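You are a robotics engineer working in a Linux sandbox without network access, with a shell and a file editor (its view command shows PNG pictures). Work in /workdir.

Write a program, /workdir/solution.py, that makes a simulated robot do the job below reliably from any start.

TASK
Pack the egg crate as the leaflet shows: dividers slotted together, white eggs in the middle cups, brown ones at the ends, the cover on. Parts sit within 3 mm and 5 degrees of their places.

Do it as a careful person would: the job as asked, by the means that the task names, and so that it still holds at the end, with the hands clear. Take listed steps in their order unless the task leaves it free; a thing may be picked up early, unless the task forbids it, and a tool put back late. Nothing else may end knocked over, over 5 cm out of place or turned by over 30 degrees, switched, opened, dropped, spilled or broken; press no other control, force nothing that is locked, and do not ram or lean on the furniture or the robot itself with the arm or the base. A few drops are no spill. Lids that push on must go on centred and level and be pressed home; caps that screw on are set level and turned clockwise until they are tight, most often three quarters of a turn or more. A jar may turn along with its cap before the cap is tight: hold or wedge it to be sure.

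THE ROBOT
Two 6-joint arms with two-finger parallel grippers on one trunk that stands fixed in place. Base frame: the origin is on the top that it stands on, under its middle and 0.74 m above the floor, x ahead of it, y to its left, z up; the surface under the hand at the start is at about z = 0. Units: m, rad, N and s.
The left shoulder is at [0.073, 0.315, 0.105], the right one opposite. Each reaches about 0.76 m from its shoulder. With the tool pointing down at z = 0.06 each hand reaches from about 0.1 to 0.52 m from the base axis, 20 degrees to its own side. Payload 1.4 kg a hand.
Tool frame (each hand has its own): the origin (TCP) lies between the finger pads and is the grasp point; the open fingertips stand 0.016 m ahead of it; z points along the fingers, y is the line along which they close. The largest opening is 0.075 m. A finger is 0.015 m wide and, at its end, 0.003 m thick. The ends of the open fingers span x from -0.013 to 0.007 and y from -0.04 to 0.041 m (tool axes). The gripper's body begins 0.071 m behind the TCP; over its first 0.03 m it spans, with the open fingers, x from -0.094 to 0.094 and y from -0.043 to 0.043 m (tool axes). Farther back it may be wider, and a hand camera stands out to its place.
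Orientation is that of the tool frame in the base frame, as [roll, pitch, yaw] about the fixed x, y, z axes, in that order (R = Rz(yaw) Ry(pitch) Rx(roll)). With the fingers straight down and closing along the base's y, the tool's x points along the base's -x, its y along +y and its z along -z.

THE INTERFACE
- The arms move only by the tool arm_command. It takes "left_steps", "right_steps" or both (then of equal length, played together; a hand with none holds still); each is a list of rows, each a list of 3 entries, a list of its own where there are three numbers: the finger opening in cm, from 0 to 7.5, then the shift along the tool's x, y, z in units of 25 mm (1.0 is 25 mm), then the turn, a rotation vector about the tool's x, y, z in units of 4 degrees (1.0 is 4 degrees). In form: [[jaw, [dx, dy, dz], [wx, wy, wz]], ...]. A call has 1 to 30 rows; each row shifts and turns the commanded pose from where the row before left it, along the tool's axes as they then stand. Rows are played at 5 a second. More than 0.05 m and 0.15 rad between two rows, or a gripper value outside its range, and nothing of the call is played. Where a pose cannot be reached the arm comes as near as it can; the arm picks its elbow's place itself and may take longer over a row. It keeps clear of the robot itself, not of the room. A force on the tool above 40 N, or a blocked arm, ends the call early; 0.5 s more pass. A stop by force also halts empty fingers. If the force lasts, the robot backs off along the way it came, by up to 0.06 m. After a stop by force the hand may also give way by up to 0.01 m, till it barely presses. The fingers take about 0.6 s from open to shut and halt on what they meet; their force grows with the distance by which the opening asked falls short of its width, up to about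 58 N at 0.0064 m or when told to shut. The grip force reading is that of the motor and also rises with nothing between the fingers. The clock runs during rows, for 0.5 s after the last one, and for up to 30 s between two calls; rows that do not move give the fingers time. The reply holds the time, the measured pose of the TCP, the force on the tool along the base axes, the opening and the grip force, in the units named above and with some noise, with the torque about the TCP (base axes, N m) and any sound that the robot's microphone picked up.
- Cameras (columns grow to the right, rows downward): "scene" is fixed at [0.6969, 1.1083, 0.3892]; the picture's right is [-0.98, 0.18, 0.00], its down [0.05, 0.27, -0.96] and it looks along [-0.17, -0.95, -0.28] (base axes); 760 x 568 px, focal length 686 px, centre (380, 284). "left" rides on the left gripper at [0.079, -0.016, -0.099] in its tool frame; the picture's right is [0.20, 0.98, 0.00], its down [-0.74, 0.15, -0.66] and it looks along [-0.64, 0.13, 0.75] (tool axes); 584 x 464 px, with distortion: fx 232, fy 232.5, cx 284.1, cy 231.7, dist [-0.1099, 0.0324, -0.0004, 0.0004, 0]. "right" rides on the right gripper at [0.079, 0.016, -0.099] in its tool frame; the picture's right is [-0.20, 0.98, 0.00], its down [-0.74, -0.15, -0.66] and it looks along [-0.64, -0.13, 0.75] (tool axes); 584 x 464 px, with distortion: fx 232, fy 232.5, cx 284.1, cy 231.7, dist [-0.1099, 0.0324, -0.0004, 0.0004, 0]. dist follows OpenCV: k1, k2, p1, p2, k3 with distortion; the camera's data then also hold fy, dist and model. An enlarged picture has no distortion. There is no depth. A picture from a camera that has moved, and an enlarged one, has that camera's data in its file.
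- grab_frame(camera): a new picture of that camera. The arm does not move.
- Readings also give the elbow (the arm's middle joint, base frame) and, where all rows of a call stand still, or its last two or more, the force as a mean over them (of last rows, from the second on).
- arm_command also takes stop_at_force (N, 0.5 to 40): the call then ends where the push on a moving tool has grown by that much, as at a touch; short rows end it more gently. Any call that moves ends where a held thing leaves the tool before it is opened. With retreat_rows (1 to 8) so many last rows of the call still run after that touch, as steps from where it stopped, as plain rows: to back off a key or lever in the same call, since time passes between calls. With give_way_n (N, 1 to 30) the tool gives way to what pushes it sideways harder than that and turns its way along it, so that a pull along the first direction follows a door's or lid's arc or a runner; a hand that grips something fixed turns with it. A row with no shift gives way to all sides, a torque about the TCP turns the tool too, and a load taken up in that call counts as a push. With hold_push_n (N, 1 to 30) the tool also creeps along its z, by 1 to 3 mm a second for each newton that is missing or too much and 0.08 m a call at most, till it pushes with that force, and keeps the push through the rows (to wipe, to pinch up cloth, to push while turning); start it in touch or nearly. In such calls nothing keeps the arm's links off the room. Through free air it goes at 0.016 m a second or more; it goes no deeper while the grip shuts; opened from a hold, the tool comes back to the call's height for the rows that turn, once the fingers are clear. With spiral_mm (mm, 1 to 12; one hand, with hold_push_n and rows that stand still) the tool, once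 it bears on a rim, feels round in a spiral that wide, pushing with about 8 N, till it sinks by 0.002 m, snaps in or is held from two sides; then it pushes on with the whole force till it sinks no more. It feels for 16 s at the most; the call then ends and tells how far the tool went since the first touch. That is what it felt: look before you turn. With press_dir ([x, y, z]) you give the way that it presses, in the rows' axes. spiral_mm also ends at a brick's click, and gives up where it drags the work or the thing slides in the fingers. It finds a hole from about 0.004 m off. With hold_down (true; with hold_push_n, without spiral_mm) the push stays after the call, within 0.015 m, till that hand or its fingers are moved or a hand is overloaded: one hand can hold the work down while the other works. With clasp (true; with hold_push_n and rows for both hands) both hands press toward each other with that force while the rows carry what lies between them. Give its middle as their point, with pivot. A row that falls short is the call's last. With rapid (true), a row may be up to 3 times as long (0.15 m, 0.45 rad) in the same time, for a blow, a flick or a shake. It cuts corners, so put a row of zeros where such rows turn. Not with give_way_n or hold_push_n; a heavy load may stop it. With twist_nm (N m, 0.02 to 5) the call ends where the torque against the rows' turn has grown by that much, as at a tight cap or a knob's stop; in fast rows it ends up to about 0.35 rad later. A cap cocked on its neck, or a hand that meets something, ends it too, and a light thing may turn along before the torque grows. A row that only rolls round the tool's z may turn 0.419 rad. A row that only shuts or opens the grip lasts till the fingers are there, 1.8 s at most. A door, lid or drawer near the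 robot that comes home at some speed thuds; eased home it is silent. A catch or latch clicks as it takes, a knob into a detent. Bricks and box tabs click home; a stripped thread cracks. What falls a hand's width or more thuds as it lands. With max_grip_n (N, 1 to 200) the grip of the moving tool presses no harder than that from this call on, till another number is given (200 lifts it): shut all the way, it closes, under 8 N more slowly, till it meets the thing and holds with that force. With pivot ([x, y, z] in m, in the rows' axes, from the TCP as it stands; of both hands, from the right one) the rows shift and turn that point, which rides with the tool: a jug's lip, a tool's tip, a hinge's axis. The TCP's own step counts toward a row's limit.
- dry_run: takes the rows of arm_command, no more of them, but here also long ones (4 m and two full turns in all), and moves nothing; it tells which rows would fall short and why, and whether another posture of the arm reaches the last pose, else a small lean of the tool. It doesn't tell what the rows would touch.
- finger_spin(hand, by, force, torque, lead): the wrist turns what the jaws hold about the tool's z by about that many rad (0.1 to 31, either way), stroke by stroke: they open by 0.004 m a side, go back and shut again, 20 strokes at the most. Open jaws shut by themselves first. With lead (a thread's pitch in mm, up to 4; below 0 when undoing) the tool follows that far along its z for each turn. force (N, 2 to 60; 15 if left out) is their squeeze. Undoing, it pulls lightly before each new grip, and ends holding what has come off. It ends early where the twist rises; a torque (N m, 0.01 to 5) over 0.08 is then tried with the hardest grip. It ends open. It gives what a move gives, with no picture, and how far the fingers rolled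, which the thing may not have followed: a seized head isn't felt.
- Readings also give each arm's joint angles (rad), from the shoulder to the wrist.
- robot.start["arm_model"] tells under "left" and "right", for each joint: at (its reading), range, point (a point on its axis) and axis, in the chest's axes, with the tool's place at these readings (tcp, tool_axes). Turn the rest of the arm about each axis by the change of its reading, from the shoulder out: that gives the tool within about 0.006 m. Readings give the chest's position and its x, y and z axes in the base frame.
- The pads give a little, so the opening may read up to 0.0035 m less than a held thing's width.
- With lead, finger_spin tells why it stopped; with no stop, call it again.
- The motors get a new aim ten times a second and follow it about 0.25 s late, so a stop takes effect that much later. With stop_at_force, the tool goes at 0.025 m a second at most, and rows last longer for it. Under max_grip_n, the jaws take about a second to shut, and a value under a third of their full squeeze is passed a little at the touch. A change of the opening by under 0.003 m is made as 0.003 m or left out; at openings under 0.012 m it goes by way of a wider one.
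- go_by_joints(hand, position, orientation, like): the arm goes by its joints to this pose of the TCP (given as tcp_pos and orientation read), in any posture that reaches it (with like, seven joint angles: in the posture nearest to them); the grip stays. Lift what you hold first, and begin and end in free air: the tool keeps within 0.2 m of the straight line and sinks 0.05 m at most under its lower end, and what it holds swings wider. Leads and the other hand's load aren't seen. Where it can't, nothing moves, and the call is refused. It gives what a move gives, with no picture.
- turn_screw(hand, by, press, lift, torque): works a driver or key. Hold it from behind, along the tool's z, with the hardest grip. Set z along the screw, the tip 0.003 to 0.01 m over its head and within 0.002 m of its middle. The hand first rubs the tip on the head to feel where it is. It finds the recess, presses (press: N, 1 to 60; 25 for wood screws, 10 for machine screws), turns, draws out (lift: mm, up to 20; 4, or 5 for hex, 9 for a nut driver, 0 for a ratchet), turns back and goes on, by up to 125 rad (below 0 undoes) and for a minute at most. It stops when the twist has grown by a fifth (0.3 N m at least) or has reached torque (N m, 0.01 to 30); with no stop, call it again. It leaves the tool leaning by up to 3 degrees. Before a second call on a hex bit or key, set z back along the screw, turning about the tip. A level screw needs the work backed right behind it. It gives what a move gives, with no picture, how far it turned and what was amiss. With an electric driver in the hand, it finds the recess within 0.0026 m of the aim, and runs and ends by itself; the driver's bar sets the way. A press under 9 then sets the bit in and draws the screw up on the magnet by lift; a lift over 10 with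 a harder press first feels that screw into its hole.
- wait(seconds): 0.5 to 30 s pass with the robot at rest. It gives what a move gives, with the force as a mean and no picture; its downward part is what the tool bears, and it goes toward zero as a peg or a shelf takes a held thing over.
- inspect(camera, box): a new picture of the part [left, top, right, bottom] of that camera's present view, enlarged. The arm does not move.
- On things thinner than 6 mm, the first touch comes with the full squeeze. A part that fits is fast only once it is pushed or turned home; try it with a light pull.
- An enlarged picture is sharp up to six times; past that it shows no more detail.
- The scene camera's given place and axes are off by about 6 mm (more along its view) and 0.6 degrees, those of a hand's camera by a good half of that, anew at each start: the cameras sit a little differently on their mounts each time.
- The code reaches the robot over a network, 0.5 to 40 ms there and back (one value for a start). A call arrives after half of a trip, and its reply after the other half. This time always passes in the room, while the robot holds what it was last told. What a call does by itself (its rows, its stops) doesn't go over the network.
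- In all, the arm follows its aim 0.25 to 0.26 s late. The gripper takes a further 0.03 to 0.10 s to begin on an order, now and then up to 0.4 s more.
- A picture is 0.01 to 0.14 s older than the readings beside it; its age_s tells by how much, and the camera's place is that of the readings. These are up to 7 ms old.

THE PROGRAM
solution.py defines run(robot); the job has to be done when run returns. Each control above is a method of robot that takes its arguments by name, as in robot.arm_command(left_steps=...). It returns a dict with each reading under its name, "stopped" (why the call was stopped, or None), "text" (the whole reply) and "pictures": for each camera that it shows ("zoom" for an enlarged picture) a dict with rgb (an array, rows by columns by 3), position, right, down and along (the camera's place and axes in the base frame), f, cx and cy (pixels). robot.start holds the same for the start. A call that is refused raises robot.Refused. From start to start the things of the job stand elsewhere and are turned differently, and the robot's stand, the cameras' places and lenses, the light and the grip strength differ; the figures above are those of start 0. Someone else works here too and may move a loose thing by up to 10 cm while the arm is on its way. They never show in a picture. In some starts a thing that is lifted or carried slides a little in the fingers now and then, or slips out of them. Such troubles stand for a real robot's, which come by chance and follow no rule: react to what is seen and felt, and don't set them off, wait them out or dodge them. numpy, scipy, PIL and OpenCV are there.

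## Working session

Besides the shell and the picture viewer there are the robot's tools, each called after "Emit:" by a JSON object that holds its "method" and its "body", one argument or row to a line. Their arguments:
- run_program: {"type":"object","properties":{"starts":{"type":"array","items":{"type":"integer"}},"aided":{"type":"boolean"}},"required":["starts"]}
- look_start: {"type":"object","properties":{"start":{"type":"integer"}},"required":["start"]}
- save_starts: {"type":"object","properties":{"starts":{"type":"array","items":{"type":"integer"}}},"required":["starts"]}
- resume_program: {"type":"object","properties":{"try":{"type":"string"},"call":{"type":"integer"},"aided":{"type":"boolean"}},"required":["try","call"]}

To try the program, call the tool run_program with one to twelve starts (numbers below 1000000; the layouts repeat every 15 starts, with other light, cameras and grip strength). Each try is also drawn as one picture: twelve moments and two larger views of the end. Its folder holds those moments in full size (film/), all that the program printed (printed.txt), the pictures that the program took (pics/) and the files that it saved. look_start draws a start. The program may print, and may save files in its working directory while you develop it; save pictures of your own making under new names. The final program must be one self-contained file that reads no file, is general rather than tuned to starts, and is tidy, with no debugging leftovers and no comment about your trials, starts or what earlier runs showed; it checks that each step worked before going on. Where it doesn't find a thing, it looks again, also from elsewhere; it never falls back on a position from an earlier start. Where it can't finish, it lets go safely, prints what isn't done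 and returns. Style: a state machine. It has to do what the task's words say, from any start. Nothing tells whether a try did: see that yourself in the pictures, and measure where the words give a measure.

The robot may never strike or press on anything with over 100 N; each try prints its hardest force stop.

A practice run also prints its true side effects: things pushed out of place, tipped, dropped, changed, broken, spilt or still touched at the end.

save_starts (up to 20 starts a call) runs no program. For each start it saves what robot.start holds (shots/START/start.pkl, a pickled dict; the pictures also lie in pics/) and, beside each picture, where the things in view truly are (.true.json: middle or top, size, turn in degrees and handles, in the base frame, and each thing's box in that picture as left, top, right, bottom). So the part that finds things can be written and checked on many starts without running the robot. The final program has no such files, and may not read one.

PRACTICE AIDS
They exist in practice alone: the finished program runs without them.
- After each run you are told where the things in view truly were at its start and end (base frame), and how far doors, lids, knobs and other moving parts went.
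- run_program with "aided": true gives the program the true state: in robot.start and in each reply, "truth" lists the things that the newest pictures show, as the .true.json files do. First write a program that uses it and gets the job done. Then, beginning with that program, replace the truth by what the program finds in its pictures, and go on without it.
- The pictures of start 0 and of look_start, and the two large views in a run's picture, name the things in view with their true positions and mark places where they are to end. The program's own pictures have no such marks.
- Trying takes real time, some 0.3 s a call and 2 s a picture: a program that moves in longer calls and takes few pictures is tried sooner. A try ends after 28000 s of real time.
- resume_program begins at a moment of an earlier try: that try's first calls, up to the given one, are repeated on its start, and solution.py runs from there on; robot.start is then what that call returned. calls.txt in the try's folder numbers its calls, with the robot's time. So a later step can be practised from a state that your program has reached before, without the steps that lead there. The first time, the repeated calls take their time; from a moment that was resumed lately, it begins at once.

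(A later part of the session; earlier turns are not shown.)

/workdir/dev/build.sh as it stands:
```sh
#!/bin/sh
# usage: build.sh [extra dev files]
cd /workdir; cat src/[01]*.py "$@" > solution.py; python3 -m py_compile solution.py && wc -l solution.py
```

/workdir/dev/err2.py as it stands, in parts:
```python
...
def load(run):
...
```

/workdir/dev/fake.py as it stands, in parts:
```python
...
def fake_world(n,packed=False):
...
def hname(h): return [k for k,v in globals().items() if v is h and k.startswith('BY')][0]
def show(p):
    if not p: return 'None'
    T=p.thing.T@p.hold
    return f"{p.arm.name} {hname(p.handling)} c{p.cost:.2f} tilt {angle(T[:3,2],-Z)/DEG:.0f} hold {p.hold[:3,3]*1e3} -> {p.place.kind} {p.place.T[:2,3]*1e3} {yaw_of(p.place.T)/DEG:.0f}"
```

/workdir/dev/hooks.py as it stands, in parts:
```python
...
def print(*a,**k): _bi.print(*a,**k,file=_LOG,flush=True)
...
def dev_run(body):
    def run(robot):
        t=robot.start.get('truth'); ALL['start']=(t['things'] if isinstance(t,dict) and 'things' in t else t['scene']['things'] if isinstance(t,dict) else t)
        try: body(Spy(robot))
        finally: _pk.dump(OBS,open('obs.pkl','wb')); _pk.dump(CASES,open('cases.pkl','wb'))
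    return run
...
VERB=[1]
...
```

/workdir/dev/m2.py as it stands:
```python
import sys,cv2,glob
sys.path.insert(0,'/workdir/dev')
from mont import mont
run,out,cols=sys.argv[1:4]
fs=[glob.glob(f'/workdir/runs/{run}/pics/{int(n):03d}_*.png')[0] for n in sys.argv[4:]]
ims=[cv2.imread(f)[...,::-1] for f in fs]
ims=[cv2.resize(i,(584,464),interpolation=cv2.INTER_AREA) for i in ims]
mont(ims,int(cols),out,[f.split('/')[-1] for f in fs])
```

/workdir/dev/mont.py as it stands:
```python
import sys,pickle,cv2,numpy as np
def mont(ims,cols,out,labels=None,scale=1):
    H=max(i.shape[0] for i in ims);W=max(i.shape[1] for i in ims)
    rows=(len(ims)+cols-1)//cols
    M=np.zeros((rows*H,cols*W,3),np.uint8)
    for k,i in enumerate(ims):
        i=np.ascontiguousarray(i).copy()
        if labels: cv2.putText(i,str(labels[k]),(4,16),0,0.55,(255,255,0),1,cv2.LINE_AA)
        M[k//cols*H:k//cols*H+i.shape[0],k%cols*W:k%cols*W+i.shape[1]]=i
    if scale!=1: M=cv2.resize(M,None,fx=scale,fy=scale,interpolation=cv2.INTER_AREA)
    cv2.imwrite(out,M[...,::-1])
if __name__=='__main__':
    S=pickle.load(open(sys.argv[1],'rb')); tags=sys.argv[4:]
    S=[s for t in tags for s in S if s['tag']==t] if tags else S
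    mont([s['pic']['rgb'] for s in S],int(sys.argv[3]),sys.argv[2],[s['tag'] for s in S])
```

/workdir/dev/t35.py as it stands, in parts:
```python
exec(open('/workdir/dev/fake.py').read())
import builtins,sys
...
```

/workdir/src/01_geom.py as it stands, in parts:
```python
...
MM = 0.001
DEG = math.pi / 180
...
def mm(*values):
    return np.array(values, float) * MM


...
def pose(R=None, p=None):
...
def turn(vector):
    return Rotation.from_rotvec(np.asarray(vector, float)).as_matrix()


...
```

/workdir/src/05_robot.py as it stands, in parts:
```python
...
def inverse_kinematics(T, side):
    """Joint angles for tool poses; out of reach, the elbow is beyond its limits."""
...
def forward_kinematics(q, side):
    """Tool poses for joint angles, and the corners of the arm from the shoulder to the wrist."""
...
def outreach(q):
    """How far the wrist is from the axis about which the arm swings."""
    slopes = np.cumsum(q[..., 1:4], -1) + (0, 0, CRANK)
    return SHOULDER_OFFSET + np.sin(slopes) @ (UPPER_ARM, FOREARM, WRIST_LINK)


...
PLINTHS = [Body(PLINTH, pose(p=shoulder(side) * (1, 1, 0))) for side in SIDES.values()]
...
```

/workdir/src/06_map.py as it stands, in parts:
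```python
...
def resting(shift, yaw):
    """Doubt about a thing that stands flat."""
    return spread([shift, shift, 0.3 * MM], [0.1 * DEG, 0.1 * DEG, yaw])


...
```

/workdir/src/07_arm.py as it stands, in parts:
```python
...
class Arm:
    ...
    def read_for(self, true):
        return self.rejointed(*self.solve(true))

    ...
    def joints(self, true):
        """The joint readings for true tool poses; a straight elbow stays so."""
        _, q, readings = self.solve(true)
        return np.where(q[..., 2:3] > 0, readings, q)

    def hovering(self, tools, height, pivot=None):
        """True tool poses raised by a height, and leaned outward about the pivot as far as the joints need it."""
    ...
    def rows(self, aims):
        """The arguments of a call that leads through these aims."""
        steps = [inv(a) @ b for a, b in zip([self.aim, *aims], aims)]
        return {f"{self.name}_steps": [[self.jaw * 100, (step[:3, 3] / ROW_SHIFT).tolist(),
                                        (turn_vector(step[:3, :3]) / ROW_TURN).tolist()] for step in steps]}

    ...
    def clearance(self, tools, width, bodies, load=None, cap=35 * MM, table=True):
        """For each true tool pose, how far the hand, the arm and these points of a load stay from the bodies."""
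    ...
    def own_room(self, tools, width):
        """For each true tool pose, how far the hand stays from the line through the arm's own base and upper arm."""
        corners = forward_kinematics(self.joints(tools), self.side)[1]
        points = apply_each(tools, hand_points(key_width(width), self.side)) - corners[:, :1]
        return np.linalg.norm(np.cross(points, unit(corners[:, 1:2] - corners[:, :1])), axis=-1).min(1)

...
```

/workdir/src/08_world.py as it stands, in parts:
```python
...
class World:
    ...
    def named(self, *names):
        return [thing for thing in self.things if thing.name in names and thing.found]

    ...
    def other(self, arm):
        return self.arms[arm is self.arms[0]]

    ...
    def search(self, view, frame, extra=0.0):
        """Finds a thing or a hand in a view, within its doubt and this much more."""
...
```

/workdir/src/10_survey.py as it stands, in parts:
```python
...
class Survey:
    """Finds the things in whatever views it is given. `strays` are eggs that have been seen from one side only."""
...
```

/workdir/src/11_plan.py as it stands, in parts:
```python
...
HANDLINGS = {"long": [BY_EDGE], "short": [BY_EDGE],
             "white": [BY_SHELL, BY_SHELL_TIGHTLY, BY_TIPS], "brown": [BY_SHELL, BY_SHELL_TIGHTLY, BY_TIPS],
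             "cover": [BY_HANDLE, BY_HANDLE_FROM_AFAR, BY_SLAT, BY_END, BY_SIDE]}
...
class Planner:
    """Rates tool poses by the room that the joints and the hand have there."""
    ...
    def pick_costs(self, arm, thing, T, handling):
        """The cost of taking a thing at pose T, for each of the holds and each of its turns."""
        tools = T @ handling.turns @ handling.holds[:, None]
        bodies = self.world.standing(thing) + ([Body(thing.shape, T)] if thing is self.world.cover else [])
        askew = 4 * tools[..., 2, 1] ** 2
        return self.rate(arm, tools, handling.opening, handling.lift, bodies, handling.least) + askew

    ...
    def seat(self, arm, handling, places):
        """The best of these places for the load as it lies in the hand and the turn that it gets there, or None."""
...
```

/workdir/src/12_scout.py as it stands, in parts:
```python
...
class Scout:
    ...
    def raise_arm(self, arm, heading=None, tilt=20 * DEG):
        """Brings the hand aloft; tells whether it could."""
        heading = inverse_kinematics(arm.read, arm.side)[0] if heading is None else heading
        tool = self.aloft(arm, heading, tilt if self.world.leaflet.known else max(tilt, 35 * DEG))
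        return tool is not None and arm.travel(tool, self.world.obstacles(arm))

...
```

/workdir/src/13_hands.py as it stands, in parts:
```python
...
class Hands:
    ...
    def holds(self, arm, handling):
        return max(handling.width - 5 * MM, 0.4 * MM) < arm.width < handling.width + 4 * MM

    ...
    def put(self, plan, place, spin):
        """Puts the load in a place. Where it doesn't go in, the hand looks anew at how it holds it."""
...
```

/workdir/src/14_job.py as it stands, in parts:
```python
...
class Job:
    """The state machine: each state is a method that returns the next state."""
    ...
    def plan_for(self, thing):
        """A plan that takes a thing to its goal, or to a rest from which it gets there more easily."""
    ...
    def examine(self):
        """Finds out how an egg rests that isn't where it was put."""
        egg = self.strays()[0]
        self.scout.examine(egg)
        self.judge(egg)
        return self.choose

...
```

View /workdir/runs/078_start108/film.png

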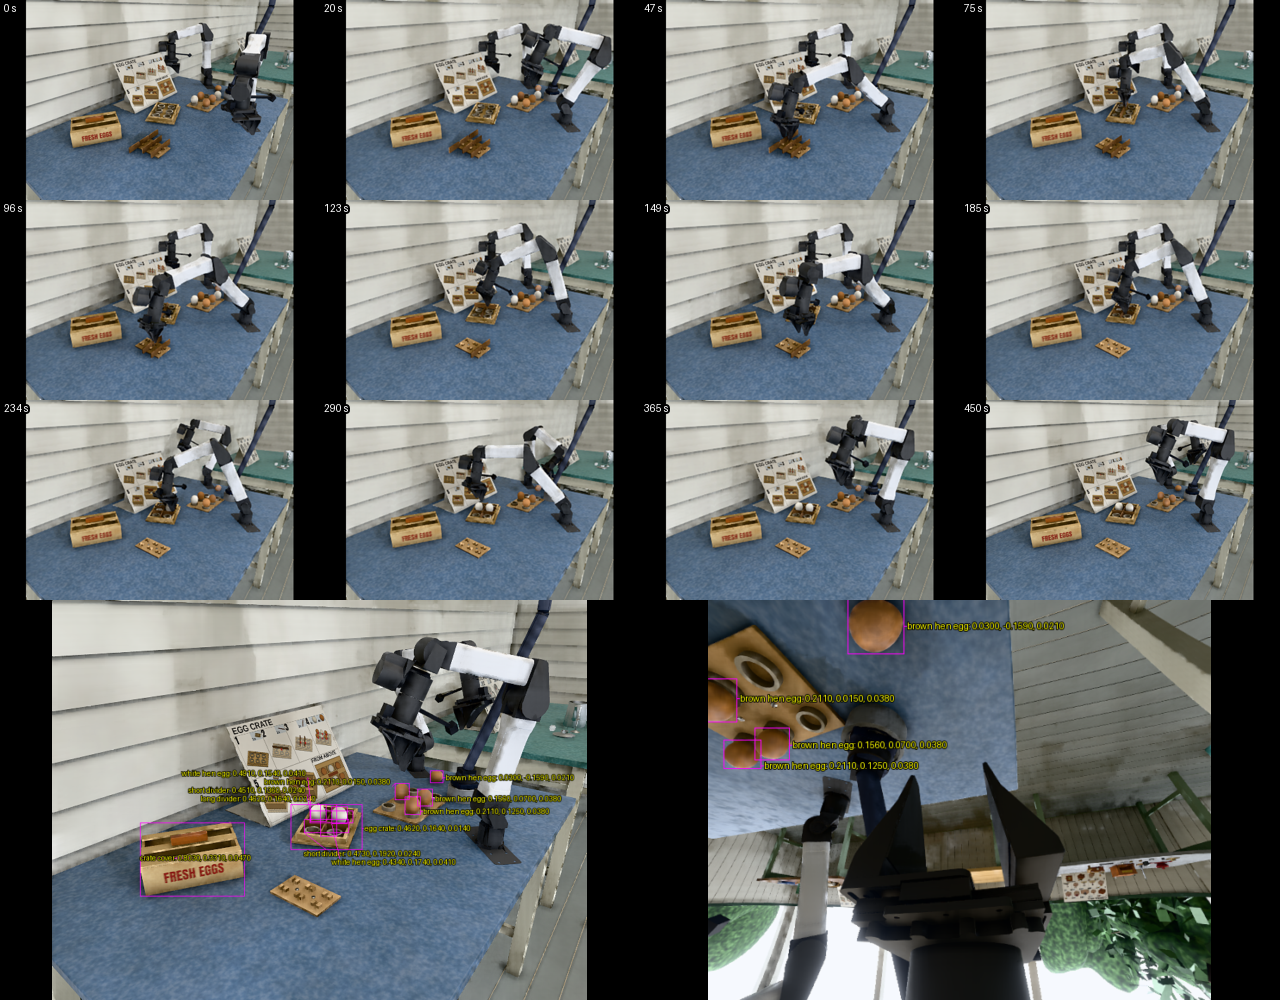

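```bash
cd /workdir; grep -l "would meet" runs/*/log.txt | tail -3; grep -h -o ".\{0,200\}would meet.\{0,250\}" runs/0[5-6]*/log.txt | tail -3; ls dev/*.py | tr '\n' ' '; cat > dev/t36.py <<'E'
exec(open('/workdir/dev/fake.py').read())
import builtins
w=fake_world(3,2); J=Job.__new__(Job); J.world=w; J.planner=P=Planner(w); J.survey=Survey(w)
B=w.named('brown'); e=B[0]
for b,xy in zip(B[1:],((0.211,0.015),(0.211,0.125),(0.156,0.07))):
    c=min(w.cups,key=lambda c:np.linalg.norm(c.T[:2,3]-xy)); w.seat(b,c,c.offset)
e.put(Table,pose(turn(Z*-45*DEG)@turn(Y*84*DEG),mm(30,-159,21.3)),resting(1e-3,.01))
for arm in w.arms:
    for h in HANDLINGS['brown']:
        c=P.pick_costs(arm,e,e.T,h); tools=e.T@h.turns@h.holds[:,None]
        ok=np.argwhere(np.isfinite(c)); builtins.print(arm.name,hname(h),len(ok))
        for i,j in sorted(ok,key=lambda ij:c[tuple(ij)])[:8]:
            T=tools[i,j]; q=arm.joints(T)
            builtins.print(f'   c{c[i,j]:.2f} z',T[:3,2].round(2),'x',T[:3,0].round(2),'q',q.round(2),f'out {outreach(q)*1e3:.0f} own {arm.own_room(T[None],h.opening)[0]*1e3:.0f} plinth {arm.clearance(T[None],h.opening,PLINTHS,table=False)[0]*1e3:.0f}')
for k in range(8):
    p=J.plan_for(e); builtins.print(show(p)); 
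    if p: p.arm.refused.append(e.T@p.hold)
E
python3 dev/t36.py
```

```text
runs/058_start4/log.txt
runs/064_start64/log.txt
runs/065_start4/log.txt
   !! left hand would fall short row 7, 8, 9, 10, 11, 12, 13, 14, 15, 16, 17, 18, 19, 20, 21, 22, 23, 24, 25, 26, 27, 28, 29, 30 (row 7: the arm would meet the other arm; short by 0.003 m and 0.0 rad; no clear posture reaches the last pose from here)
   !! left hand would fall short row 9, 10, 11, 12, 13, 14, 15, 16, 17, 18, 19, 20, 21, 22, 23, 24, 25, 26, 27, 28, 29, 30 (row 9: the arm would meet the other arm; short by 0.005 m and 0.0 rad; no clear posture reaches the last pose from here)
   !! left hand would fall short row 22, 23, 24, 25, 26, 27, 28, 29, 30 (row 22: the arm would meet the robot's body; short by 0.008 m and 0.0 rad; no clear posture reaches the last pose from here; it does with the tool turned by [0.0, 0.332, -0.401] rad about the base axes)
dev/cal3.py dev/cal4.py dev/cal5.py dev/cal6.py dev/cal7.py dev/cal_crate.py dev/cal_rest.py dev/cal_rest2.py dev/col.py dev/drop.py dev/dropc.py dev/ed.py dev/err2.py dev/err3.py dev/err4.py dev/err5.py dev/errmodel.py dev/exp1.py dev/exp10.py dev/exp11.py dev/exp12.py dev/exp13.py dev/exp14.py dev/exp15.py dev/exp16.py dev/exp17.py dev/exp18.py dev/exp19.py dev/exp2.py dev/exp20.py dev/exp21.py dev/exp3.py dev/exp4.py dev/exp5.py dev/exp6.py dev/exp7.py dev/exp8.py dev/exp9.py dev/fake.py dev/hooks.py dev/job.py dev/kin0.py dev/lab.py dev/lib.py dev/lose.py dev/m2.py dev/mont.py dev/only_cover.py dev/only_egg.py dev/only_press.py dev/pk.py dev/pk2.py dev/pk3.py dev/plot.py dev/resume.py dev/slips.py dev/sum.py dev/t1.py dev/t10.py dev/t11.py dev/t12.py dev/t13.py dev/t14.py dev/t15.py dev/t16.py dev/t17.py dev/t18.py dev/t19.py dev/t2.py dev/t20.py dev/t21.py dev/t22.py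 dev/t23.py dev/t24.py dev/t25.py dev/t26.py dev/t27.py dev/t28.py dev/t29.py dev/t3.py dev/t30.py dev/t31.py dev/t32.py dev/t33.py dev/t34.py dev/t35.py dev/t4.py dev/t5.py dev/t6.py dev/t7.py dev/t8.py dev/t9.py dev/util.py dev/vm.py left BY_SHELL 2
   c2.61 z [ 0.25 -0.57 -0.78] x [-0.66  0.48 -0.57] q [-1.68  0.36  1.64  0.28  0.31 -0.87] out 385 own 257 plinth -2
   c4.08 z [ 0.42 -0.42 -0.81] x [-0.57  0.57 -0.59] q [-1.75  0.51  1.36  0.62  0.49 -0.87] out 420 own 252 plinth -3
left BY_SHELL_TIGHTLY 5
   c1.53 z [ 0.25 -0.57 -0.78] x [-0.66  0.48 -0.57] q [-1.68  0.36  1.64  0.28  0.31 -0.87] out 385 own 257 plinth 1
   c3.73 z [ 0.14 -0.48 -0.87] x [-0.7   0.57 -0.43] q [-1.62  0.42  1.49  0.47  0.14 -0.84] out 402 own 252 plinth -1
   c4.22 z [ 0.42 -0.42 -0.81] x [-0.57  0.57 -0.59] q [-1.75  0.51  1.36  0.62  0.49 -0.87] out 420 own 252 plinth -4
   c4.31 z [ 0.1  -0.71 -0.69] x [-0.75  0.4  -0.52] q [-1.61  0.27  1.88 -0.07  0.11 -0.9 ] out 355 own 249 plinth 2
   c5.75 z [-0.56 -0.42 -0.71] x [-0.61  0.79  0.02] q [-1.35  0.62  1.37  0.51 -0.72 -0.59] out 432 own 233 plinth 1
left BY_TIPS 1
   c4.61 z [-0.45 -0.55 -0.7 ] x [ 0.55  0.45 -0.7 ] q [-1.5   0.36  1.68  0.19 -0.52  0.72] out 383 own 257 plinth -5
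right BY_SHELL 2
   c4.32 z [-0.23 -0.13 -0.96] x [ 0.67 -0.74 -0.06] q [ 1.64 -0.21  2.16  1.05  0.26 -0.7 ] out 192 own 54 plinth -4
   c6.65 z [-0.35  0.   -0.94] x [ 0.62 -0.75 -0.23] q [ 1.52 -0.34  2.25  1.    0.37 -0.78] out 170 own 46 plinth -6
right BY_SHELL_TIGHTLY 11
   c2.91 z [-0.41 -0.29 -0.87] x [ 0.64 -0.77 -0.05] q [ 1.49  0.03  2.05  1.17  0.41 -0.87] out 221 own 73 plinth 1
   c2.99 z [-0.23 -0.13 -0.96] x [ 0.67 -0.74 -0.06] q [ 1.64 -0.21  2.16  1.05  0.26 -0.7 ] out 192 own 54 plinth -0
   c3.67 z [-0.51 -0.15 -0.85] x [ 0.56 -0.8  -0.2 ] q [ 1.37 -0.07  2.13  1.13  0.51 -0.95] out 202 own 63 plinth 1
   c4.50 z [-0.56 -0.42 -0.71] x [ 0.61 -0.79 -0.02] q [ 1.38  0.27  1.94  1.32  0.51 -1.04] out 249 own 90 plinth 3
   c4.86 z [-0.6  -0.01 -0.8 ] x [ 0.46 -0.82 -0.34] q [ 1.24 -0.15  2.21  1.09  0.62 -1.03] out 184 own 51 plinth -1
   c5.33 z [-0.35  0.   -0.94] x [ 0.62 -0.75 -0.23] q [ 1.52 -0.34  2.25  1.    0.37 -0.78] out 170 own 46 plinth -3
   c7.76 z [-0.67  0.13 -0.73] x [ 0.35 -0.81 -0.47] q [ 1.09 -0.2   2.29  1.08  0.74 -1.15] out 168 own 37 plinth -3
   c8.00 z [-0.45  0.13 -0.88] x [ 0.55 -0.74 -0.39] q [ 1.37 -0.45  2.32  0.98  0.5  -0.89] out 150 own 34 plinth -5
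right BY_TIPS 8
   c2.83 z [-0.11 -0.25 -0.96] x [-0.7  -0.66  0.26] q [ 1.48 -0.04  2.09  1.11  0.11  0.69] out 214 own 81 plinth -6
   c3.93 z [-0.29 -0.42 -0.86] x [-0.65 -0.58  0.5 ] q [1.37 0.2  1.99 1.21 0.22 0.55] out 242 own 96 plinth -7
   c4.08 z [ 0.07 -0.07 -0.99] x [-0.71 -0.71  0.  ] q [ 1.64 -0.26  2.19  1.04 -0.05  0.86] out 184 own 63 plinth -7
   c5.06 z [-0.45 -0.55 -0.7 ] x [-0.55 -0.45  0.7 ] q [1.3  0.44 1.89 1.32 0.3  0.43] out 265 own 105 plinth -7
   c6.79 z [ 0.25  0.11 -0.96] x [-0.66 -0.7  -0.26] q [ 1.87 -0.42  2.27  1.   -0.26  1.06] out 158 own 45 plinth -11
   c9.57 z [ 0.42  0.29 -0.86] x [-0.58 -0.65 -0.5 ] q [ 2.16 -0.49  2.33  1.02 -0.52  1.34] out 141 own 33 plinth -13
   c10.13 z [ 0.07 -0.07 -0.99] x [0.71 0.71 0.  ] q [ 2.08 -0.44  2.3   1.12 -0.01 -1.85] out 144 own 36 plinth -13
   c13.09 z [ 0.25  0.11 -0.96] x [0.66 0.7  0.26] q [ 2.39 -0.44  2.37  1.06 -0.24 -1.54] out 137 own 25 plinth -19
right BY_SHELL_TIGHTLY c6.93 tilt 30 hold [-6.297  3.635  8.336] -> egg [155.846 -40.154] -135
right BY_SHELL_TIGHTLY c7.49 tilt 15 hold [-7.023  1.882  8.336] -> egg [155.846 -40.154] -135
right BY_TIPS c8.24 tilt 16 hold [-8.633 -1.31   0.   ] -> egg [155.846 -40.154] -135
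right BY_SHELL_TIGHTLY c8.71 tilt 37 hold [-4.484  2.589 10.531] -> egg [155.846 -40.154] -135
right BY_SHELL_TIGHTLY c9.14 tilt 45 hold [-5.141  5.141  8.336] -> egg [155.846 -40.154] -135
left BY_SHELL_TIGHTLY c9.50 tilt 45 hold [-6.001  6.001  1.442] -> egg [266.154  70.154] -135
left BY_TIPS c9.75 tilt 45 hold [-3.182  8.132  0.   ] -> egg [266.154  70.154] -135
right BY_TIPS c9.83 tilt 31 hold [-8.678  0.969  0.   ] -> egg [155.846 -40.154] -135
```

```bash
cd /workdir; cat > dev/exp22.py <<'E'
SAVE[:]=[]; VERB[0]=0
import re
def _body(robot):
    J=Job(robot); w=J.world; P=J.planner
    J.search()
    e=min(w.named('brown'),key=lambda e:np.linalg.norm(e.at-(0.03,-0.159,0.02)))
    if e in J.survey.strays: J.scout.examine(e)
    print('EGG',e.at*1e3,e.T[:3,2])
    L,R=w.arms
    for arm in (R,L):
        o=w.other(arm)
        J.scout.raise_arm(o,o.side*60*DEG); J.scout.raise_arm(arm,-arm.side*(50 if arm is R else 60)*DEG)
        for h in HANDLINGS['brown']:
            c=P.pick_costs(arm,e,e.T,h); tools=e.T@h.turns@h.holds[:,None]
            ok=sorted(np.argwhere(np.isfinite(c)),key=lambda ij:c[tuple(ij)])[:8]
            for i,j in ok:
                T=tools[i,j]; arm.jaw=h.opening
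                hs=(120,55,40,27,15,8,4,0,-3)
                aims=[arm.read_for(arm.hovering(T,x*MM)[0]) for x in hs]
                q0,q1=inverse_kinematics(arm.read,arm.side),inverse_kinematics(aims[0],arm.side)
                pre=list(forward_kinematics(np.linspace(q0,q1,9)[1:-1],arm.side)[0])
                try: t=robot.dry_run(**arm.rows(pre+aims))['text']
                except Exception as x: t=str(x)
                q=arm.joints(T)
                print(f'DRY {arm.name} {[k for k,v in globals().items() if v is h and k.startswith("BY")][0]} c{c[i,j]:.2f} z{T[:3,2]} x{T[:3,0]} out {outreach(q)*1e3:.0f} own {arm.own_room(T[None],h.opening)[0]*1e3:.0f} plinth {arm.clearance(T[None],h.opening,PLINTHS,table=False)[0]*1e3:.0f} ::',t.replace('\n',' ')[:230])
run=dev_run(_body)
E
sh dev/build.sh dev/hooks.py dev/exp22.py
```

```text
2777 solution.py
```

Emit:
{"method": "run_program", "body": {
  "starts": [108],
  "aided": true
}}

```text
start 108: the program crashed; ended at 16 s after 12 calls; force stops 0; side effects: none; picture: runs/079_start108/film.png
truly, at the start (base frame, m): egg crate middle [0.463, 0.164, 0.014], turned 70.0 degrees; long divider middle [0.583, 0.435, 0.019], turned -135.0 degrees; short divider middle [0.52, 0.499, 0.019], turned -135.0 degrees; short divider middle [0.552, 0.467, 0.019], turned -135.0 degrees; brown hen egg middle [0.211, 0.015, 0.038], turned -135.0 degrees; white hen egg middle [0.267, 0.07, 0.038], turned -135.0 degrees; brown hen egg middle [0.03, -0.159, 0.021], turned -45.0 degrees; brown hen egg middle [0.211, 0.125, 0.038], turned -135.0 degrees; white hen egg middle [0.101, 0.015, 0.038], turned -135.0 degrees; brown hen egg middle [0.156, 0.07, 0.038], turned -135.0 degrees; crate cover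 middle [0.803, 0.331, 0.047], turned 13.0 degrees; leaflet middle [0.544, -0.077, 0.133], turned -135.0 degrees
truly, at the end (base frame, m): egg crate middle [0.463, 0.164, 0.014], turned 70.0 degrees; long divider middle [0.583, 0.435, 0.019], turned -135.0 degrees; short divider middle [0.52, 0.499, 0.019], turned -135.0 degrees; short divider middle [0.552, 0.467, 0.019], turned -135.0 degrees; brown hen egg middle [0.211, 0.015, 0.038], turned -135.0 degrees; white hen egg middle [0.267, 0.07, 0.038], turned -135.0 degrees; brown hen egg middle [0.03, -0.159, 0.021], turned -45.0 degrees; brown hen egg middle [0.211, 0.125, 0.038], turned -135.0 degrees; white hen egg middle [0.101, 0.015, 0.038], turned -135.0 degrees; brown hen egg middle [0.156, 0.07, 0.038], turned -135.0 degrees; crate cover middle [0.803, 0.331, 0.047], turned 13.0 degrees; leaflet middle [0.544, -0.077, 0.133], turned -135.0 degrees
Traceback (most recent call last):
  File "solution.py", line 2673, in run
    try: body(Spy(robot))
         ~~~~^^^^^^^^^^^^
  File "solution.py", line 2756, in _body
    J.search()
    ~~~~~~~~^^
  File "solution.py", line 2498, in search
    self.survey.take_in(view)
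    ~~~~~~~~~~~~~~~~~~~^^^^^^
  File "solution.py", line 1580, in take_in
    world.observe(view, view.camera.arm)
    ~~~~~~~~~~~~~^^^^^^^^^^^^^^^^^^^^^^^
  File "solution.py", line 1371, in observe
    fit = self.search(view, frame)
  File "solution.py", line 2706, in _search2
    if SAVE[0] and frame.name in SAVE: CASES.append(dict(n=view.n,cam=view.camera.name,pic=view.picture,VT=view.T.copy(),name=frame.name,body=b,fit=fit.T,s=fit.support,doubt=self.chart.doubt(frame,view.camera)+extra,others=self.occluders(view,frame),held=getattr(frame,'holder',None) in self.arms,truth=getattr(view,'truth',None)))
       ~~~~^^^
IndexError: list index out of range
```

```bash
cd /workdir; sh dev/build.sh; grep -E "^DRY|^EGG" runs/079_start108/log.txt | cut -c1-330
```

```text
2635 solution.py
```

```bash
cd /workdir; sed -i 's/SAVE\[:\]=\[\]/SAVE[:]=[0]/' dev/exp22.py; sh dev/build.sh dev/hooks.py dev/exp22.py
```

```text
2777 solution.py
```

Emit:
{"method": "run_program", "body": {
  "starts": [108],
  "aided": true
}}

```text
start 108: the program ran to its end; ended at 101 s after 75 calls; force stops 0; side effects: none; picture: runs/080_start108/film.png
truly, at the start (base frame, m): egg crate middle [0.463, 0.164, 0.014], turned 70.0 degrees; long divider middle [0.583, 0.435, 0.019], turned -135.0 degrees; short divider middle [0.52, 0.499, 0.019], turned -135.0 degrees; short divider middle [0.552, 0.467, 0.019], turned -135.0 degrees; brown hen egg middle [0.211, 0.015, 0.038], turned -135.0 degrees; white hen egg middle [0.267, 0.07, 0.038], turned -135.0 degrees; brown hen egg middle [0.03, -0.159, 0.021], turned -45.0 degrees; brown hen egg middle [0.211, 0.125, 0.038], turned -135.0 degrees; white hen egg middle [0.101, 0.015, 0.038], turned -135.0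 degrees; brown hen egg middle [0.156, 0.07, 0.038], turned -135.0 degrees; crate cover middle [0.803, 0.331, 0.047], turned 13.0 degrees; leaflet middle [0.544, -0.077, 0.133], turned -135.0 degrees
truly, at the end (base frame, m): egg crate middle [0.463, 0.164, 0.014], turned 70.0 degrees; long divider middle [0.583, 0.435, 0.019], turned -135.0 degrees; short divider middle [0.52, 0.499, 0.019], turned -135.0 degrees; short divider middle [0.552, 0.467, 0.019], turned -135.0 degrees; brown hen egg middle [0.211, 0.015, 0.038], turned -135.0 degrees; white hen egg middle [0.267, 0.07, 0.038], turned -135.0 degrees; brown hen egg middle [0.03, -0.159, 0.021], turned -45.0 degrees; brown hen egg middle [0.211, 0.125, 0.038], turned -135.0 degrees; white hen egg middle [0.101, 0.015, 0.038], turned -135.0 degrees; brown hen egg middle [0.156, 0.07, 0.038], turned -135.0 degrees; crate cover middle [0.803, 0.331, 0.047], turned 13.0 degrees
```

```bash
cd /workdir; sh dev/build.sh; grep -E "^DRY|^EGG" runs/080_start108/log.txt | cut -c1-330
```

```text
2635 solution.py
EGG [  40.77 -155.99   23.09] [-0.63 -0.72 -0.3 ]
DRY right BY_SHELL c4.36 z[ 0.38  0.05 -0.92] x[-0.63 -0.72 -0.3 ] out 172 own 60 plinth -5 :: right hand would fall short: row 11, 12, 13, 14, 15, 16 (row 11: the arm would meet the robot's body; short by 0.012 m and 0.0 rad; no clear posture reaches the last pose from here)
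DRY right BY_SHELL c6.10 z[ 0.49  0.17 -0.86] x[-0.55 -0.7  -0.45] out 161 own 52 plinth -7 :: right hand would fall short: row 11, 12, 13, 14, 15, 16 (row 11: the arm would meet the robot's body; short by 0.014 m and 0.0 rad; no clear posture reaches the last pose from here)
DRY right BY_SHELL c6.24 z[ 0.15 -0.2  -0.97] x[ 0.72  0.69 -0.04] out 165 own 54 plinth -7 :: right hand would fall short: row 11, 12, 13, 14, 15, 16 (row 11: the arm would meet the robot's body; short by 0.01 m and 0.0 rad; no clear posture reaches the last pose from here)
DRY right BY_SHELL c6.50 z[ 0.2   0.22 -0.95] x[-0.63 -0.72 -0.3 ] out 133 own 33 plinth -7 :: right hand would fall short: row 10, 11, 12, 13, 14, 15, 16 (row 10: the arm would meet the robot's body; short by 0.008 m and 0.0 rad; no clear posture reaches the last pose from here)
DRY right BY_SHELL c7.71 z[ 0.58  0.29 -0.76] x[-0.46 -0.66 -0.6 ] out 155 own 48 plinth -9 :: right hand would fall short: row 4, 5, 6, 7, 8, 9, 11, 12, 13, 14, 15, 16 (row 4: joint 4 at its end (1 is at the shoulder); short by 0.01 m and 0.052 rad; no clear posture reaches the last pose from here)
DRY right BY_SHELL c7.76 z[ 0.27 -0.08 -0.96] x[0.68 0.72 0.13] out 157 own 46 plinth -10 :: right hand would fall short: row 11, 12, 13, 14, 15, 16 (row 11: the arm would meet the robot's body; short by 0.01 m and 0.0 rad; no clear posture reaches the last pose from here)
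DRY right BY_SHELL c8.58 z[ 0.3   0.35 -0.89] x[-0.58 -0.67 -0.46] out 118 own 26 plinth -10 :: right hand would fall short: row 10, 11, 12, 13, 14, 15, 16 (row 10: the arm would meet the robot's body; short by 0.01 m and 0.0 rad; no clear posture reaches the last pose from here)
DRY right BY_SHELL c10.84 z[-0.01  0.39 -0.92] x[-0.63 -0.72 -0.3 ] out 102 own 1 plinth -15 :: right hand would fall short: row 10, 11, 12, 13, 14, 15, 16 (row 10: the arm would meet the robot's body; short by 0.015 m and 0.0 rad; no clear posture reaches the last pose from here)
DRY right BY_SHELL_TIGHTLY c2.61 z[ 0.38  0.05 -0.92] x[-0.63 -0.72 -0.3 ] out 172 own 64 plinth -2 :: right hand would fall short: row 11, 12, 13, 14, 15, 16 (row 11: the arm would meet the robot's body; short by 0.012 m and 0.0 rad; no clear posture reaches the last pose from here)
DRY right BY_SHELL_TIGHTLY c2.89 z[ 0.55 -0.13 -0.83] x[-0.63 -0.72 -0.3 ] out 212 own 88 plinth 2 :: right hand would fall short: row 9, 10, 11, 12, 13, 14, 15, 16 (row 9: the arm would meet the robot's body; short by 0.006 m and 0.052 rad; no clear posture reaches the last pose from here)
DRY right BY_SHELL_TIGHTLY c3.25 z[ 0.65 -0.01 -0.76] x[-0.52 -0.73 -0.44] out 204 own 82 plinth -0 :: right hand would fall short: row 5, 6, 7, 8, 9, 11, 12, 13, 14, 15, 16 (row 5: joint 4 at its end (1 is at the shoulder); short by 0.009 m and 0.035 rad; no clear posture reaches the last pose from here)
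DRY right BY_SHELL_TIGHTLY c3.27 z[ 0.3  -0.37 -0.88] x[ 0.78  0.63 -0.  ] out 207 own 87 plinth -2 :: right hand would fall short: row 8, 12, 13, 14, 15, 16 (row 8: joint 4 at its end (1 is at the shoulder); short by 0.013 m and 0.244 rad; no clear posture reaches the last pose from here)
DRY right BY_SHELL_TIGHTLY c3.41 z[ 0.16 -0.48 -0.86] x[ 0.82  0.56 -0.16] out 216 own 93 plinth 2 :: right hand would fall short: row 7, 8, 9, 10, 11, 12, 13, 14, 15, 16 (row 7: joint 4 at its end (1 is at the shoulder); short by 0.01 m and 0.192 rad; no clear posture reaches the last pose from here)
DRY right BY_SHELL_TIGHTLY c4.36 z[ 0.49  0.17 -0.86] x[-0.55 -0.7  -0.45] out 161 own 55 plinth -4 :: right hand would fall short: row 11, 12, 13, 14, 15, 16 (row 11: the arm would meet the robot's body; short by 0.014 m and 0.0 rad; no clear posture reaches the last pose from here)
DRY right BY_SHELL_TIGHTLY c4.57 z[ 0.55 -0.43 -0.72] x[0.73 0.66 0.18] out 238 own 103 plinth -0 :: right hand would fall short: row 5, 6, 7, 8, 9, 13, 14, 15, 16 (row 5: joint 4 at its end (1 is at the shoulder); short by 0.016 m and 0.367 rad; no clear posture reaches the last pose from here)
DRY right BY_SHELL_TIGHTLY c4.57 z[ 0.73  0.12 -0.67] x[-0.4  -0.72 -0.56] out 198 own 77 plinth -3 :: right hand would fall short: row 3, 4, 5, 6, 7, 8, 9, 11, 12, 13, 14, 15, 16 (row 3: joint 4 at its end (1 is at the shoulder); short by 0.007 m and 0.017 rad; no clear posture reaches the last pose from here)
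DRY left BY_SHELL c3.95 z[-0.11 -0.43 -0.9 ] x[ 0.73  0.58 -0.36] out 405 own 251 plinth -3 :: left hand would fall short: row 8, 9, 10, 11, 12, 13, 14, 15, 16 (row 8: the arm would meet the other arm; short by 0.046 m and 0.157 rad; no clear posture reaches the last pose from here; it does with the tool turned by [-0.524, 
DRY left BY_SHELL_TIGHTLY c2.32 z[-0.11 -0.43 -0.9 ] x[ 0.73  0.58 -0.36] out 405 own 251 plinth 0 :: left hand would fall short: row 8, 9, 10, 11, 12, 13, 14, 15, 16 (row 8: the arm would meet the other arm; short by 0.046 m and 0.157 rad; no clear posture reaches the last pose from here; it does with the tool turned by [-0.524
DRY left BY_SHELL_TIGHTLY c2.36 z[ 0.02 -0.57 -0.82] x[ 0.83  0.47 -0.3 ] out 380 own 255 plinth 3 :: left hand would fall short: row 13, 14, 15, 16 (row 13: the arm would meet the robot's body; short by 0.01 m and 0.0 rad; no clear posture reaches the last pose from here)
DRY left BY_SHELL_TIGHTLY c2.56 z[ 0.16 -0.48 -0.86] x[ 0.82  0.56 -0.16] out 403 own 256 plinth 2 :: left hand would fall short: row 8, 9, 10, 11, 12, 13, 14, 15, 16 (row 8: the arm would meet the other arm; short by 0.052 m and 0.175 rad; no clear posture reaches the last pose from here)
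DRY left BY_SHELL_TIGHTLY c4.33 z[ 0.02 -0.32 -0.95] x[ 0.73  0.65 -0.2 ] out 428 own 241 plinth -3 :: left hand would fall short: row 7, 8, 9, 10, 11, 12, 13, 14, 15, 16 (row 7: the arm would meet the other arm; short by 0.025 m and 0.087 rad; no clear posture reaches the last pose from here)
```

```bash
cd /workdir; grep -E "refined|visit|EXAM" runs/080_start108/log.txt | awk '{print $2,$3}' | uniq -c; ls runs/078_start113/pics/*.png | xargs -n1 basename | head -150 | tr '\n' ' '; for n in 8 38 53 68 83 98; do for d in runs/0[4-7]*_start$n; do [ -d $d ] && echo "$d: $(grep -c "long one doesn't go" $d/printed.txt $d/log.txt 2>/dev/null | cut -d: -f2 | tr '\n' ' ')"; done; done; grep -c "doesn't go in" runs/06[6-9]*/printed.txt runs/07[0-8]*/printed.txt | grep -v ":0"
```

```text
      9 v18 right
      9 v19 left
      9 v20 left
000_left.png 000_right.png 000_scene.png 001_scene.png 002_zoom.png 003_zoom.png 004_zoom.png 006_zoom.png 012_left.png 013_zoom.png 014_zoom.png 018_left.png 019_zoom.png 026_right.png 030_left.png 031_zoom.png 035_right.png 036_zoom.png 040_left.png 043_left.png 048_left.png 052_left.png 055_zoom.png 056_left.png 061_left.png 063_left.png 074_left.png 076_zoom.png 077_left.png 083_left.png 086_left.png 088_left.png 091_left.png 093_left.png 097_left.png 099_left.png 102_left.png 104_left.png 106_left.png 109_left.png 114_left.png 116_zoom.png 118_left.png 124_left.png 126_left.png 128_left.png 131_left.png 133_left.png 135_left.png 138_left.png 140_left.png 142_left.png 145_left.png 147_left.png 153_left.png 155_zoom.png 156_left.png 161_left.png 164_left.png 166_left.png 168_left.png 170_left.png 173_left.png 175_left.png 177_left.png 179_left.png 182_left.png 185_left.png 190_left.png 192_zoom.png 193_left.png 198_left.png 200_left.png 202_left.png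 205_left.png 207_left.png 209_left.png 213_left.png 215_left.png 217_left.png 220_left.png 223_left.png 228_left.png 230_zoom.png 231_left.png 234_left.png 237_left.png 239_left.png 241_left.png 243_left.png 245_left.png 248_left.png 250_left.png 252_left.png 254_left.png 256_left.png 262_left.png 264_zoom.png 265_left.png 269_left.png 271_left.png 274_left.png 278_left.png 280_left.png 282_left.png 284_left.png 286_left.png 290_left.png 292_left.png 294_left.png 299_left.png 301_zoom.png 302_left.png 307_left.png 309_left.png 311_left.png 313_left.png 315_left.png 317_left.png 319_left.png 322_left.png 324_left.png 326_left.png 328_left.png 333_left.png 335_zoom.png 336_left.png 340_left.png 342_left.png 344_left.png 346_left.png 348_left.png 350_left.png 352_left.png 354_left.png 357_left.png 359_left.png 362_left.png 367_left.png 369_zoom.png 370_left.png 374_left.png 377_left.png 379_left.png 381_left.png 383_left.png 386_left.png 388_left.png 390_left.png 392_left.png runs/046_start38: 0 0 
runs/049_start38: 0 0 
runs/052_start38: 0 0 
runs/055_start53: 0 0 
runs/056_start53: 0 0 
runs/066_start68: 0 
runs/067_start68: 0 0 
runs/068_start68: 0 
runs/070_start83: 0 
runs/071_start98: 0 
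runs/066_start68/printed.txt:5
runs/070_start87/printed.txt:1
runs/071_start93/printed.txt:1
runs/078_start113/printed.txt:10xargs: basename: terminated by signal 13
```

```bash
cd /workdir; python3 dev/m2.py 078_start113 /tmp/a.png 3 52 55 61 63 76 86 116 126 192; python3 - <<'E'
import json,glob,numpy as np
for f in sorted(glob.glob('/workdir/runs/078_start113/pics/*_left.json'))[:75]:
    d=json.load(open(f)); print(f[-13:-10],np.round(np.array(d['position'])*1e3,1),np.round(d['along'],3),end=' | ')
E
cat runs/066_start68/printed.txt
```

```text
000 [319.4 280.9 217.6] [ 0.631  0.13  -0.765] | 012 [133.  264.4 318.6] [ 0.962 -0.117 -0.248] | 018 [ 72.3 233.1 276.2] [ 0.489 -0.724 -0.487] | 030 [122.9 323.8 275.7] [ 0.628  0.607 -0.488] | 040 [318.9 254.1 184.6] [-0.126  0.65  -0.749] | 043 [320.2 252.2 133.1] [-0.13   0.651 -0.748] | 048 [320.8 251.5 184.1] [-0.144  0.651 -0.745] | 052 [219.7  81.5 194.6] [ 0.585  0.267 -0.766] | 056 [219.5  77.8 192.7] [ 0.592  0.257 -0.764] | 061 [223.8  79.8 167.9] [ 0.559  0.244 -0.792] | 063 [222.9  77.9 159.1] [ 0.561  0.249 -0.789] | 074 [220.8  79.1 197. ] [ 0.557  0.257 -0.79 ] | 077 [220.9  79.2 197. ] [ 0.558  0.257 -0.79 ] | 083 [219.4  79.4 165.1] [ 0.597  0.258 -0.759] | 086 [217.6  78.4 154.9] [ 0.598  0.256 -0.76 ] | 088 [218.7  80.2 154.8] [ 0.598  0.256 -0.759] | 091 [217.5  78.5 154.7] [ 0.596  0.257 -0.76 ] | 093 [216.8  78.9 154.9] [ 0.598  0.256 -0.76 ] | 097 [218.5  78.2 154.7] [ 0.595  0.258 -0.761] | 099 [216.1  79.4 154.9] [ 0.599  0.258 -0.758] | 102 [218.6  78.6 154.7] [ 0.595  0.267 -0.758] | 104 [218.   79.4 155.3] [ 0.595  0.263 -0.76 ] | 106 [217.9  78.3 155.2] [ 0.598  0.256 -0.76 ] | 109 [216.7  78.6 154.9] [ 0.599  0.257 -0.759] | 114 [218.   79.1 196.6] [ 0.596  0.26  -0.76 ] | 118 [218.   79.1 196.5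] [ 0.596  0.26  -0.76 ] | 124 [218.7  85.9 168. ] [ 0.604  0.216 -0.767] | 126 [217.5  85.3 154.8] [ 0.603  0.218 -0.768] | 128 [217.   83.9 155. ] [ 0.605  0.221 -0.765] | 131 [217.3  83.6 155.1] [ 0.605  0.22  -0.765] | 133 [217.5  84.4 155.1] [ 0.605  0.22  -0.765] | 135 [216.2  85.3 155. ] [ 0.604  0.218 -0.766] | 138 [216.9  82.7 155.4] [ 0.604  0.222 -0.765] | 140 [216.8  83.3 155.2] [ 0.607  0.214 -0.766] | 142 [215.7  84.5 154.5] [ 0.605  0.22  -0.765] | 145 [217.6  85.3 155. ] [ 0.607  0.218 -0.764] | 147 [216.8  85.7 154.8] [ 0.611  0.209 -0.764] | 153 [216.6  84.7 196.1] [ 0.605  0.216 -0.767] | 156 [216.6  84.7 196.1] [ 0.605  0.216 -0.767] | 161 [210.9  86.5 167.3] [ 0.621  0.186 -0.762] | 164 [211.4  86.2 155.3] [ 0.617  0.19  -0.764] | 166 [212.2  86.7 155.6] [ 0.616  0.192 -0.764] | 168 [211.3  84.  155.5] [ 0.618  0.197 -0.761] | 170 [211.8  85.6 155.2] [ 0.618  0.197 -0.761] | 173 [211.9  85.7 154.8] [ 0.618  0.198 -0.761] | 175 [211.   85.3 155.6] [ 0.618  0.193 -0.762] | 177 [212.2  85.  155.6] [ 0.616  0.199 -0.763] | 179 [212.6  86.1 155. ] [ 0.614  0.195 -0.765] | 182 [212.2  86.5 154.9] [ 0.616  0.189 -0.765] | 185 [212.   85.8 154.2] [ 0.616  0.194 -0.763] | 190 [211.9  85.2 196.9] [ 0.612  0.197 -0.766] | 193 [211.9  85.2 196.9] [ 0.612  0.197 -0.766] | 198 [212.   87.8 163.2] [ 0.618  0.19  -0.763] | 200 [212.8  86.5 154.5] [ 0.62   0.195 -0.76 ] | 202 [213.3  84.8 154.6] [ 0.62   0.196 -0.76 ] | 205 [212.2  86.6 154.5] [ 0.62   0.195 -0.76 ] | 207 [212.4  86.5 154.5] [ 0.62   0.194 -0.76 ] | 209 [212.4  86.2 154.9] [ 0.618  0.195 -0.762] | 213 [212.2  85.2 154.3] [ 0.618  0.192 -0.762] | 215 [211.2  86.7 154.4] [ 0.62   0.196 -0.76 ] | 217 [212.3  85.7 154.4] [ 0.619  0.199 -0.76 ] | 220 [211.8  85.3 153.9] [ 0.619  0.193 -0.761] | 223 [213.1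  87.8 155.1] [ 0.62   0.187 -0.762] | 228 [213.4  86.3 196.6] [ 0.622  0.193 -0.759] | 231 [213.4  86.3 196.6] [ 0.622  0.193 -0.759] | 234 [213.1  85.  161.8] [ 0.62   0.211 -0.756] | 237 [214.5  84.2 154.2] [ 0.615  0.216 -0.758] | 239 [214.6  82.2 154.4] [ 0.616  0.218 -0.757] | 241 [214.5  83.9 154.4] [ 0.616  0.21  -0.759] | 243 [213.9  85.2 154.4] [ 0.618  0.207 -0.759] | 245 [214.1  82.6 154.6] [ 0.613  0.219 -0.759] | 248 [214.3  85.  154.7] [ 0.615  0.211 -0.76 ] | 250 [216.5  83.7 154.6] [ 0.613  0.217 -0.76 ] | 252 [213.6  83.2 154.7] [ 0.615  0.212 -0.759] | 254 [214.   84.4 154.6] [ 0.615  0.209 -0.76 ] | Setback: the brown one doesn't go in.
Setback: the brown one doesn't go in.
Setback: the brown one doesn't go in.
Setback: things have moved.
Setback: things have moved.
Setback: the brown one doesn't go in.
Setback: things have moved.
Setback: the brown one doesn't go in.
Setback: things have moved.
Setback: things have moved.
The brown one doesn't sit well.
The brown one doesn't sit well.
The crate is packed.
```

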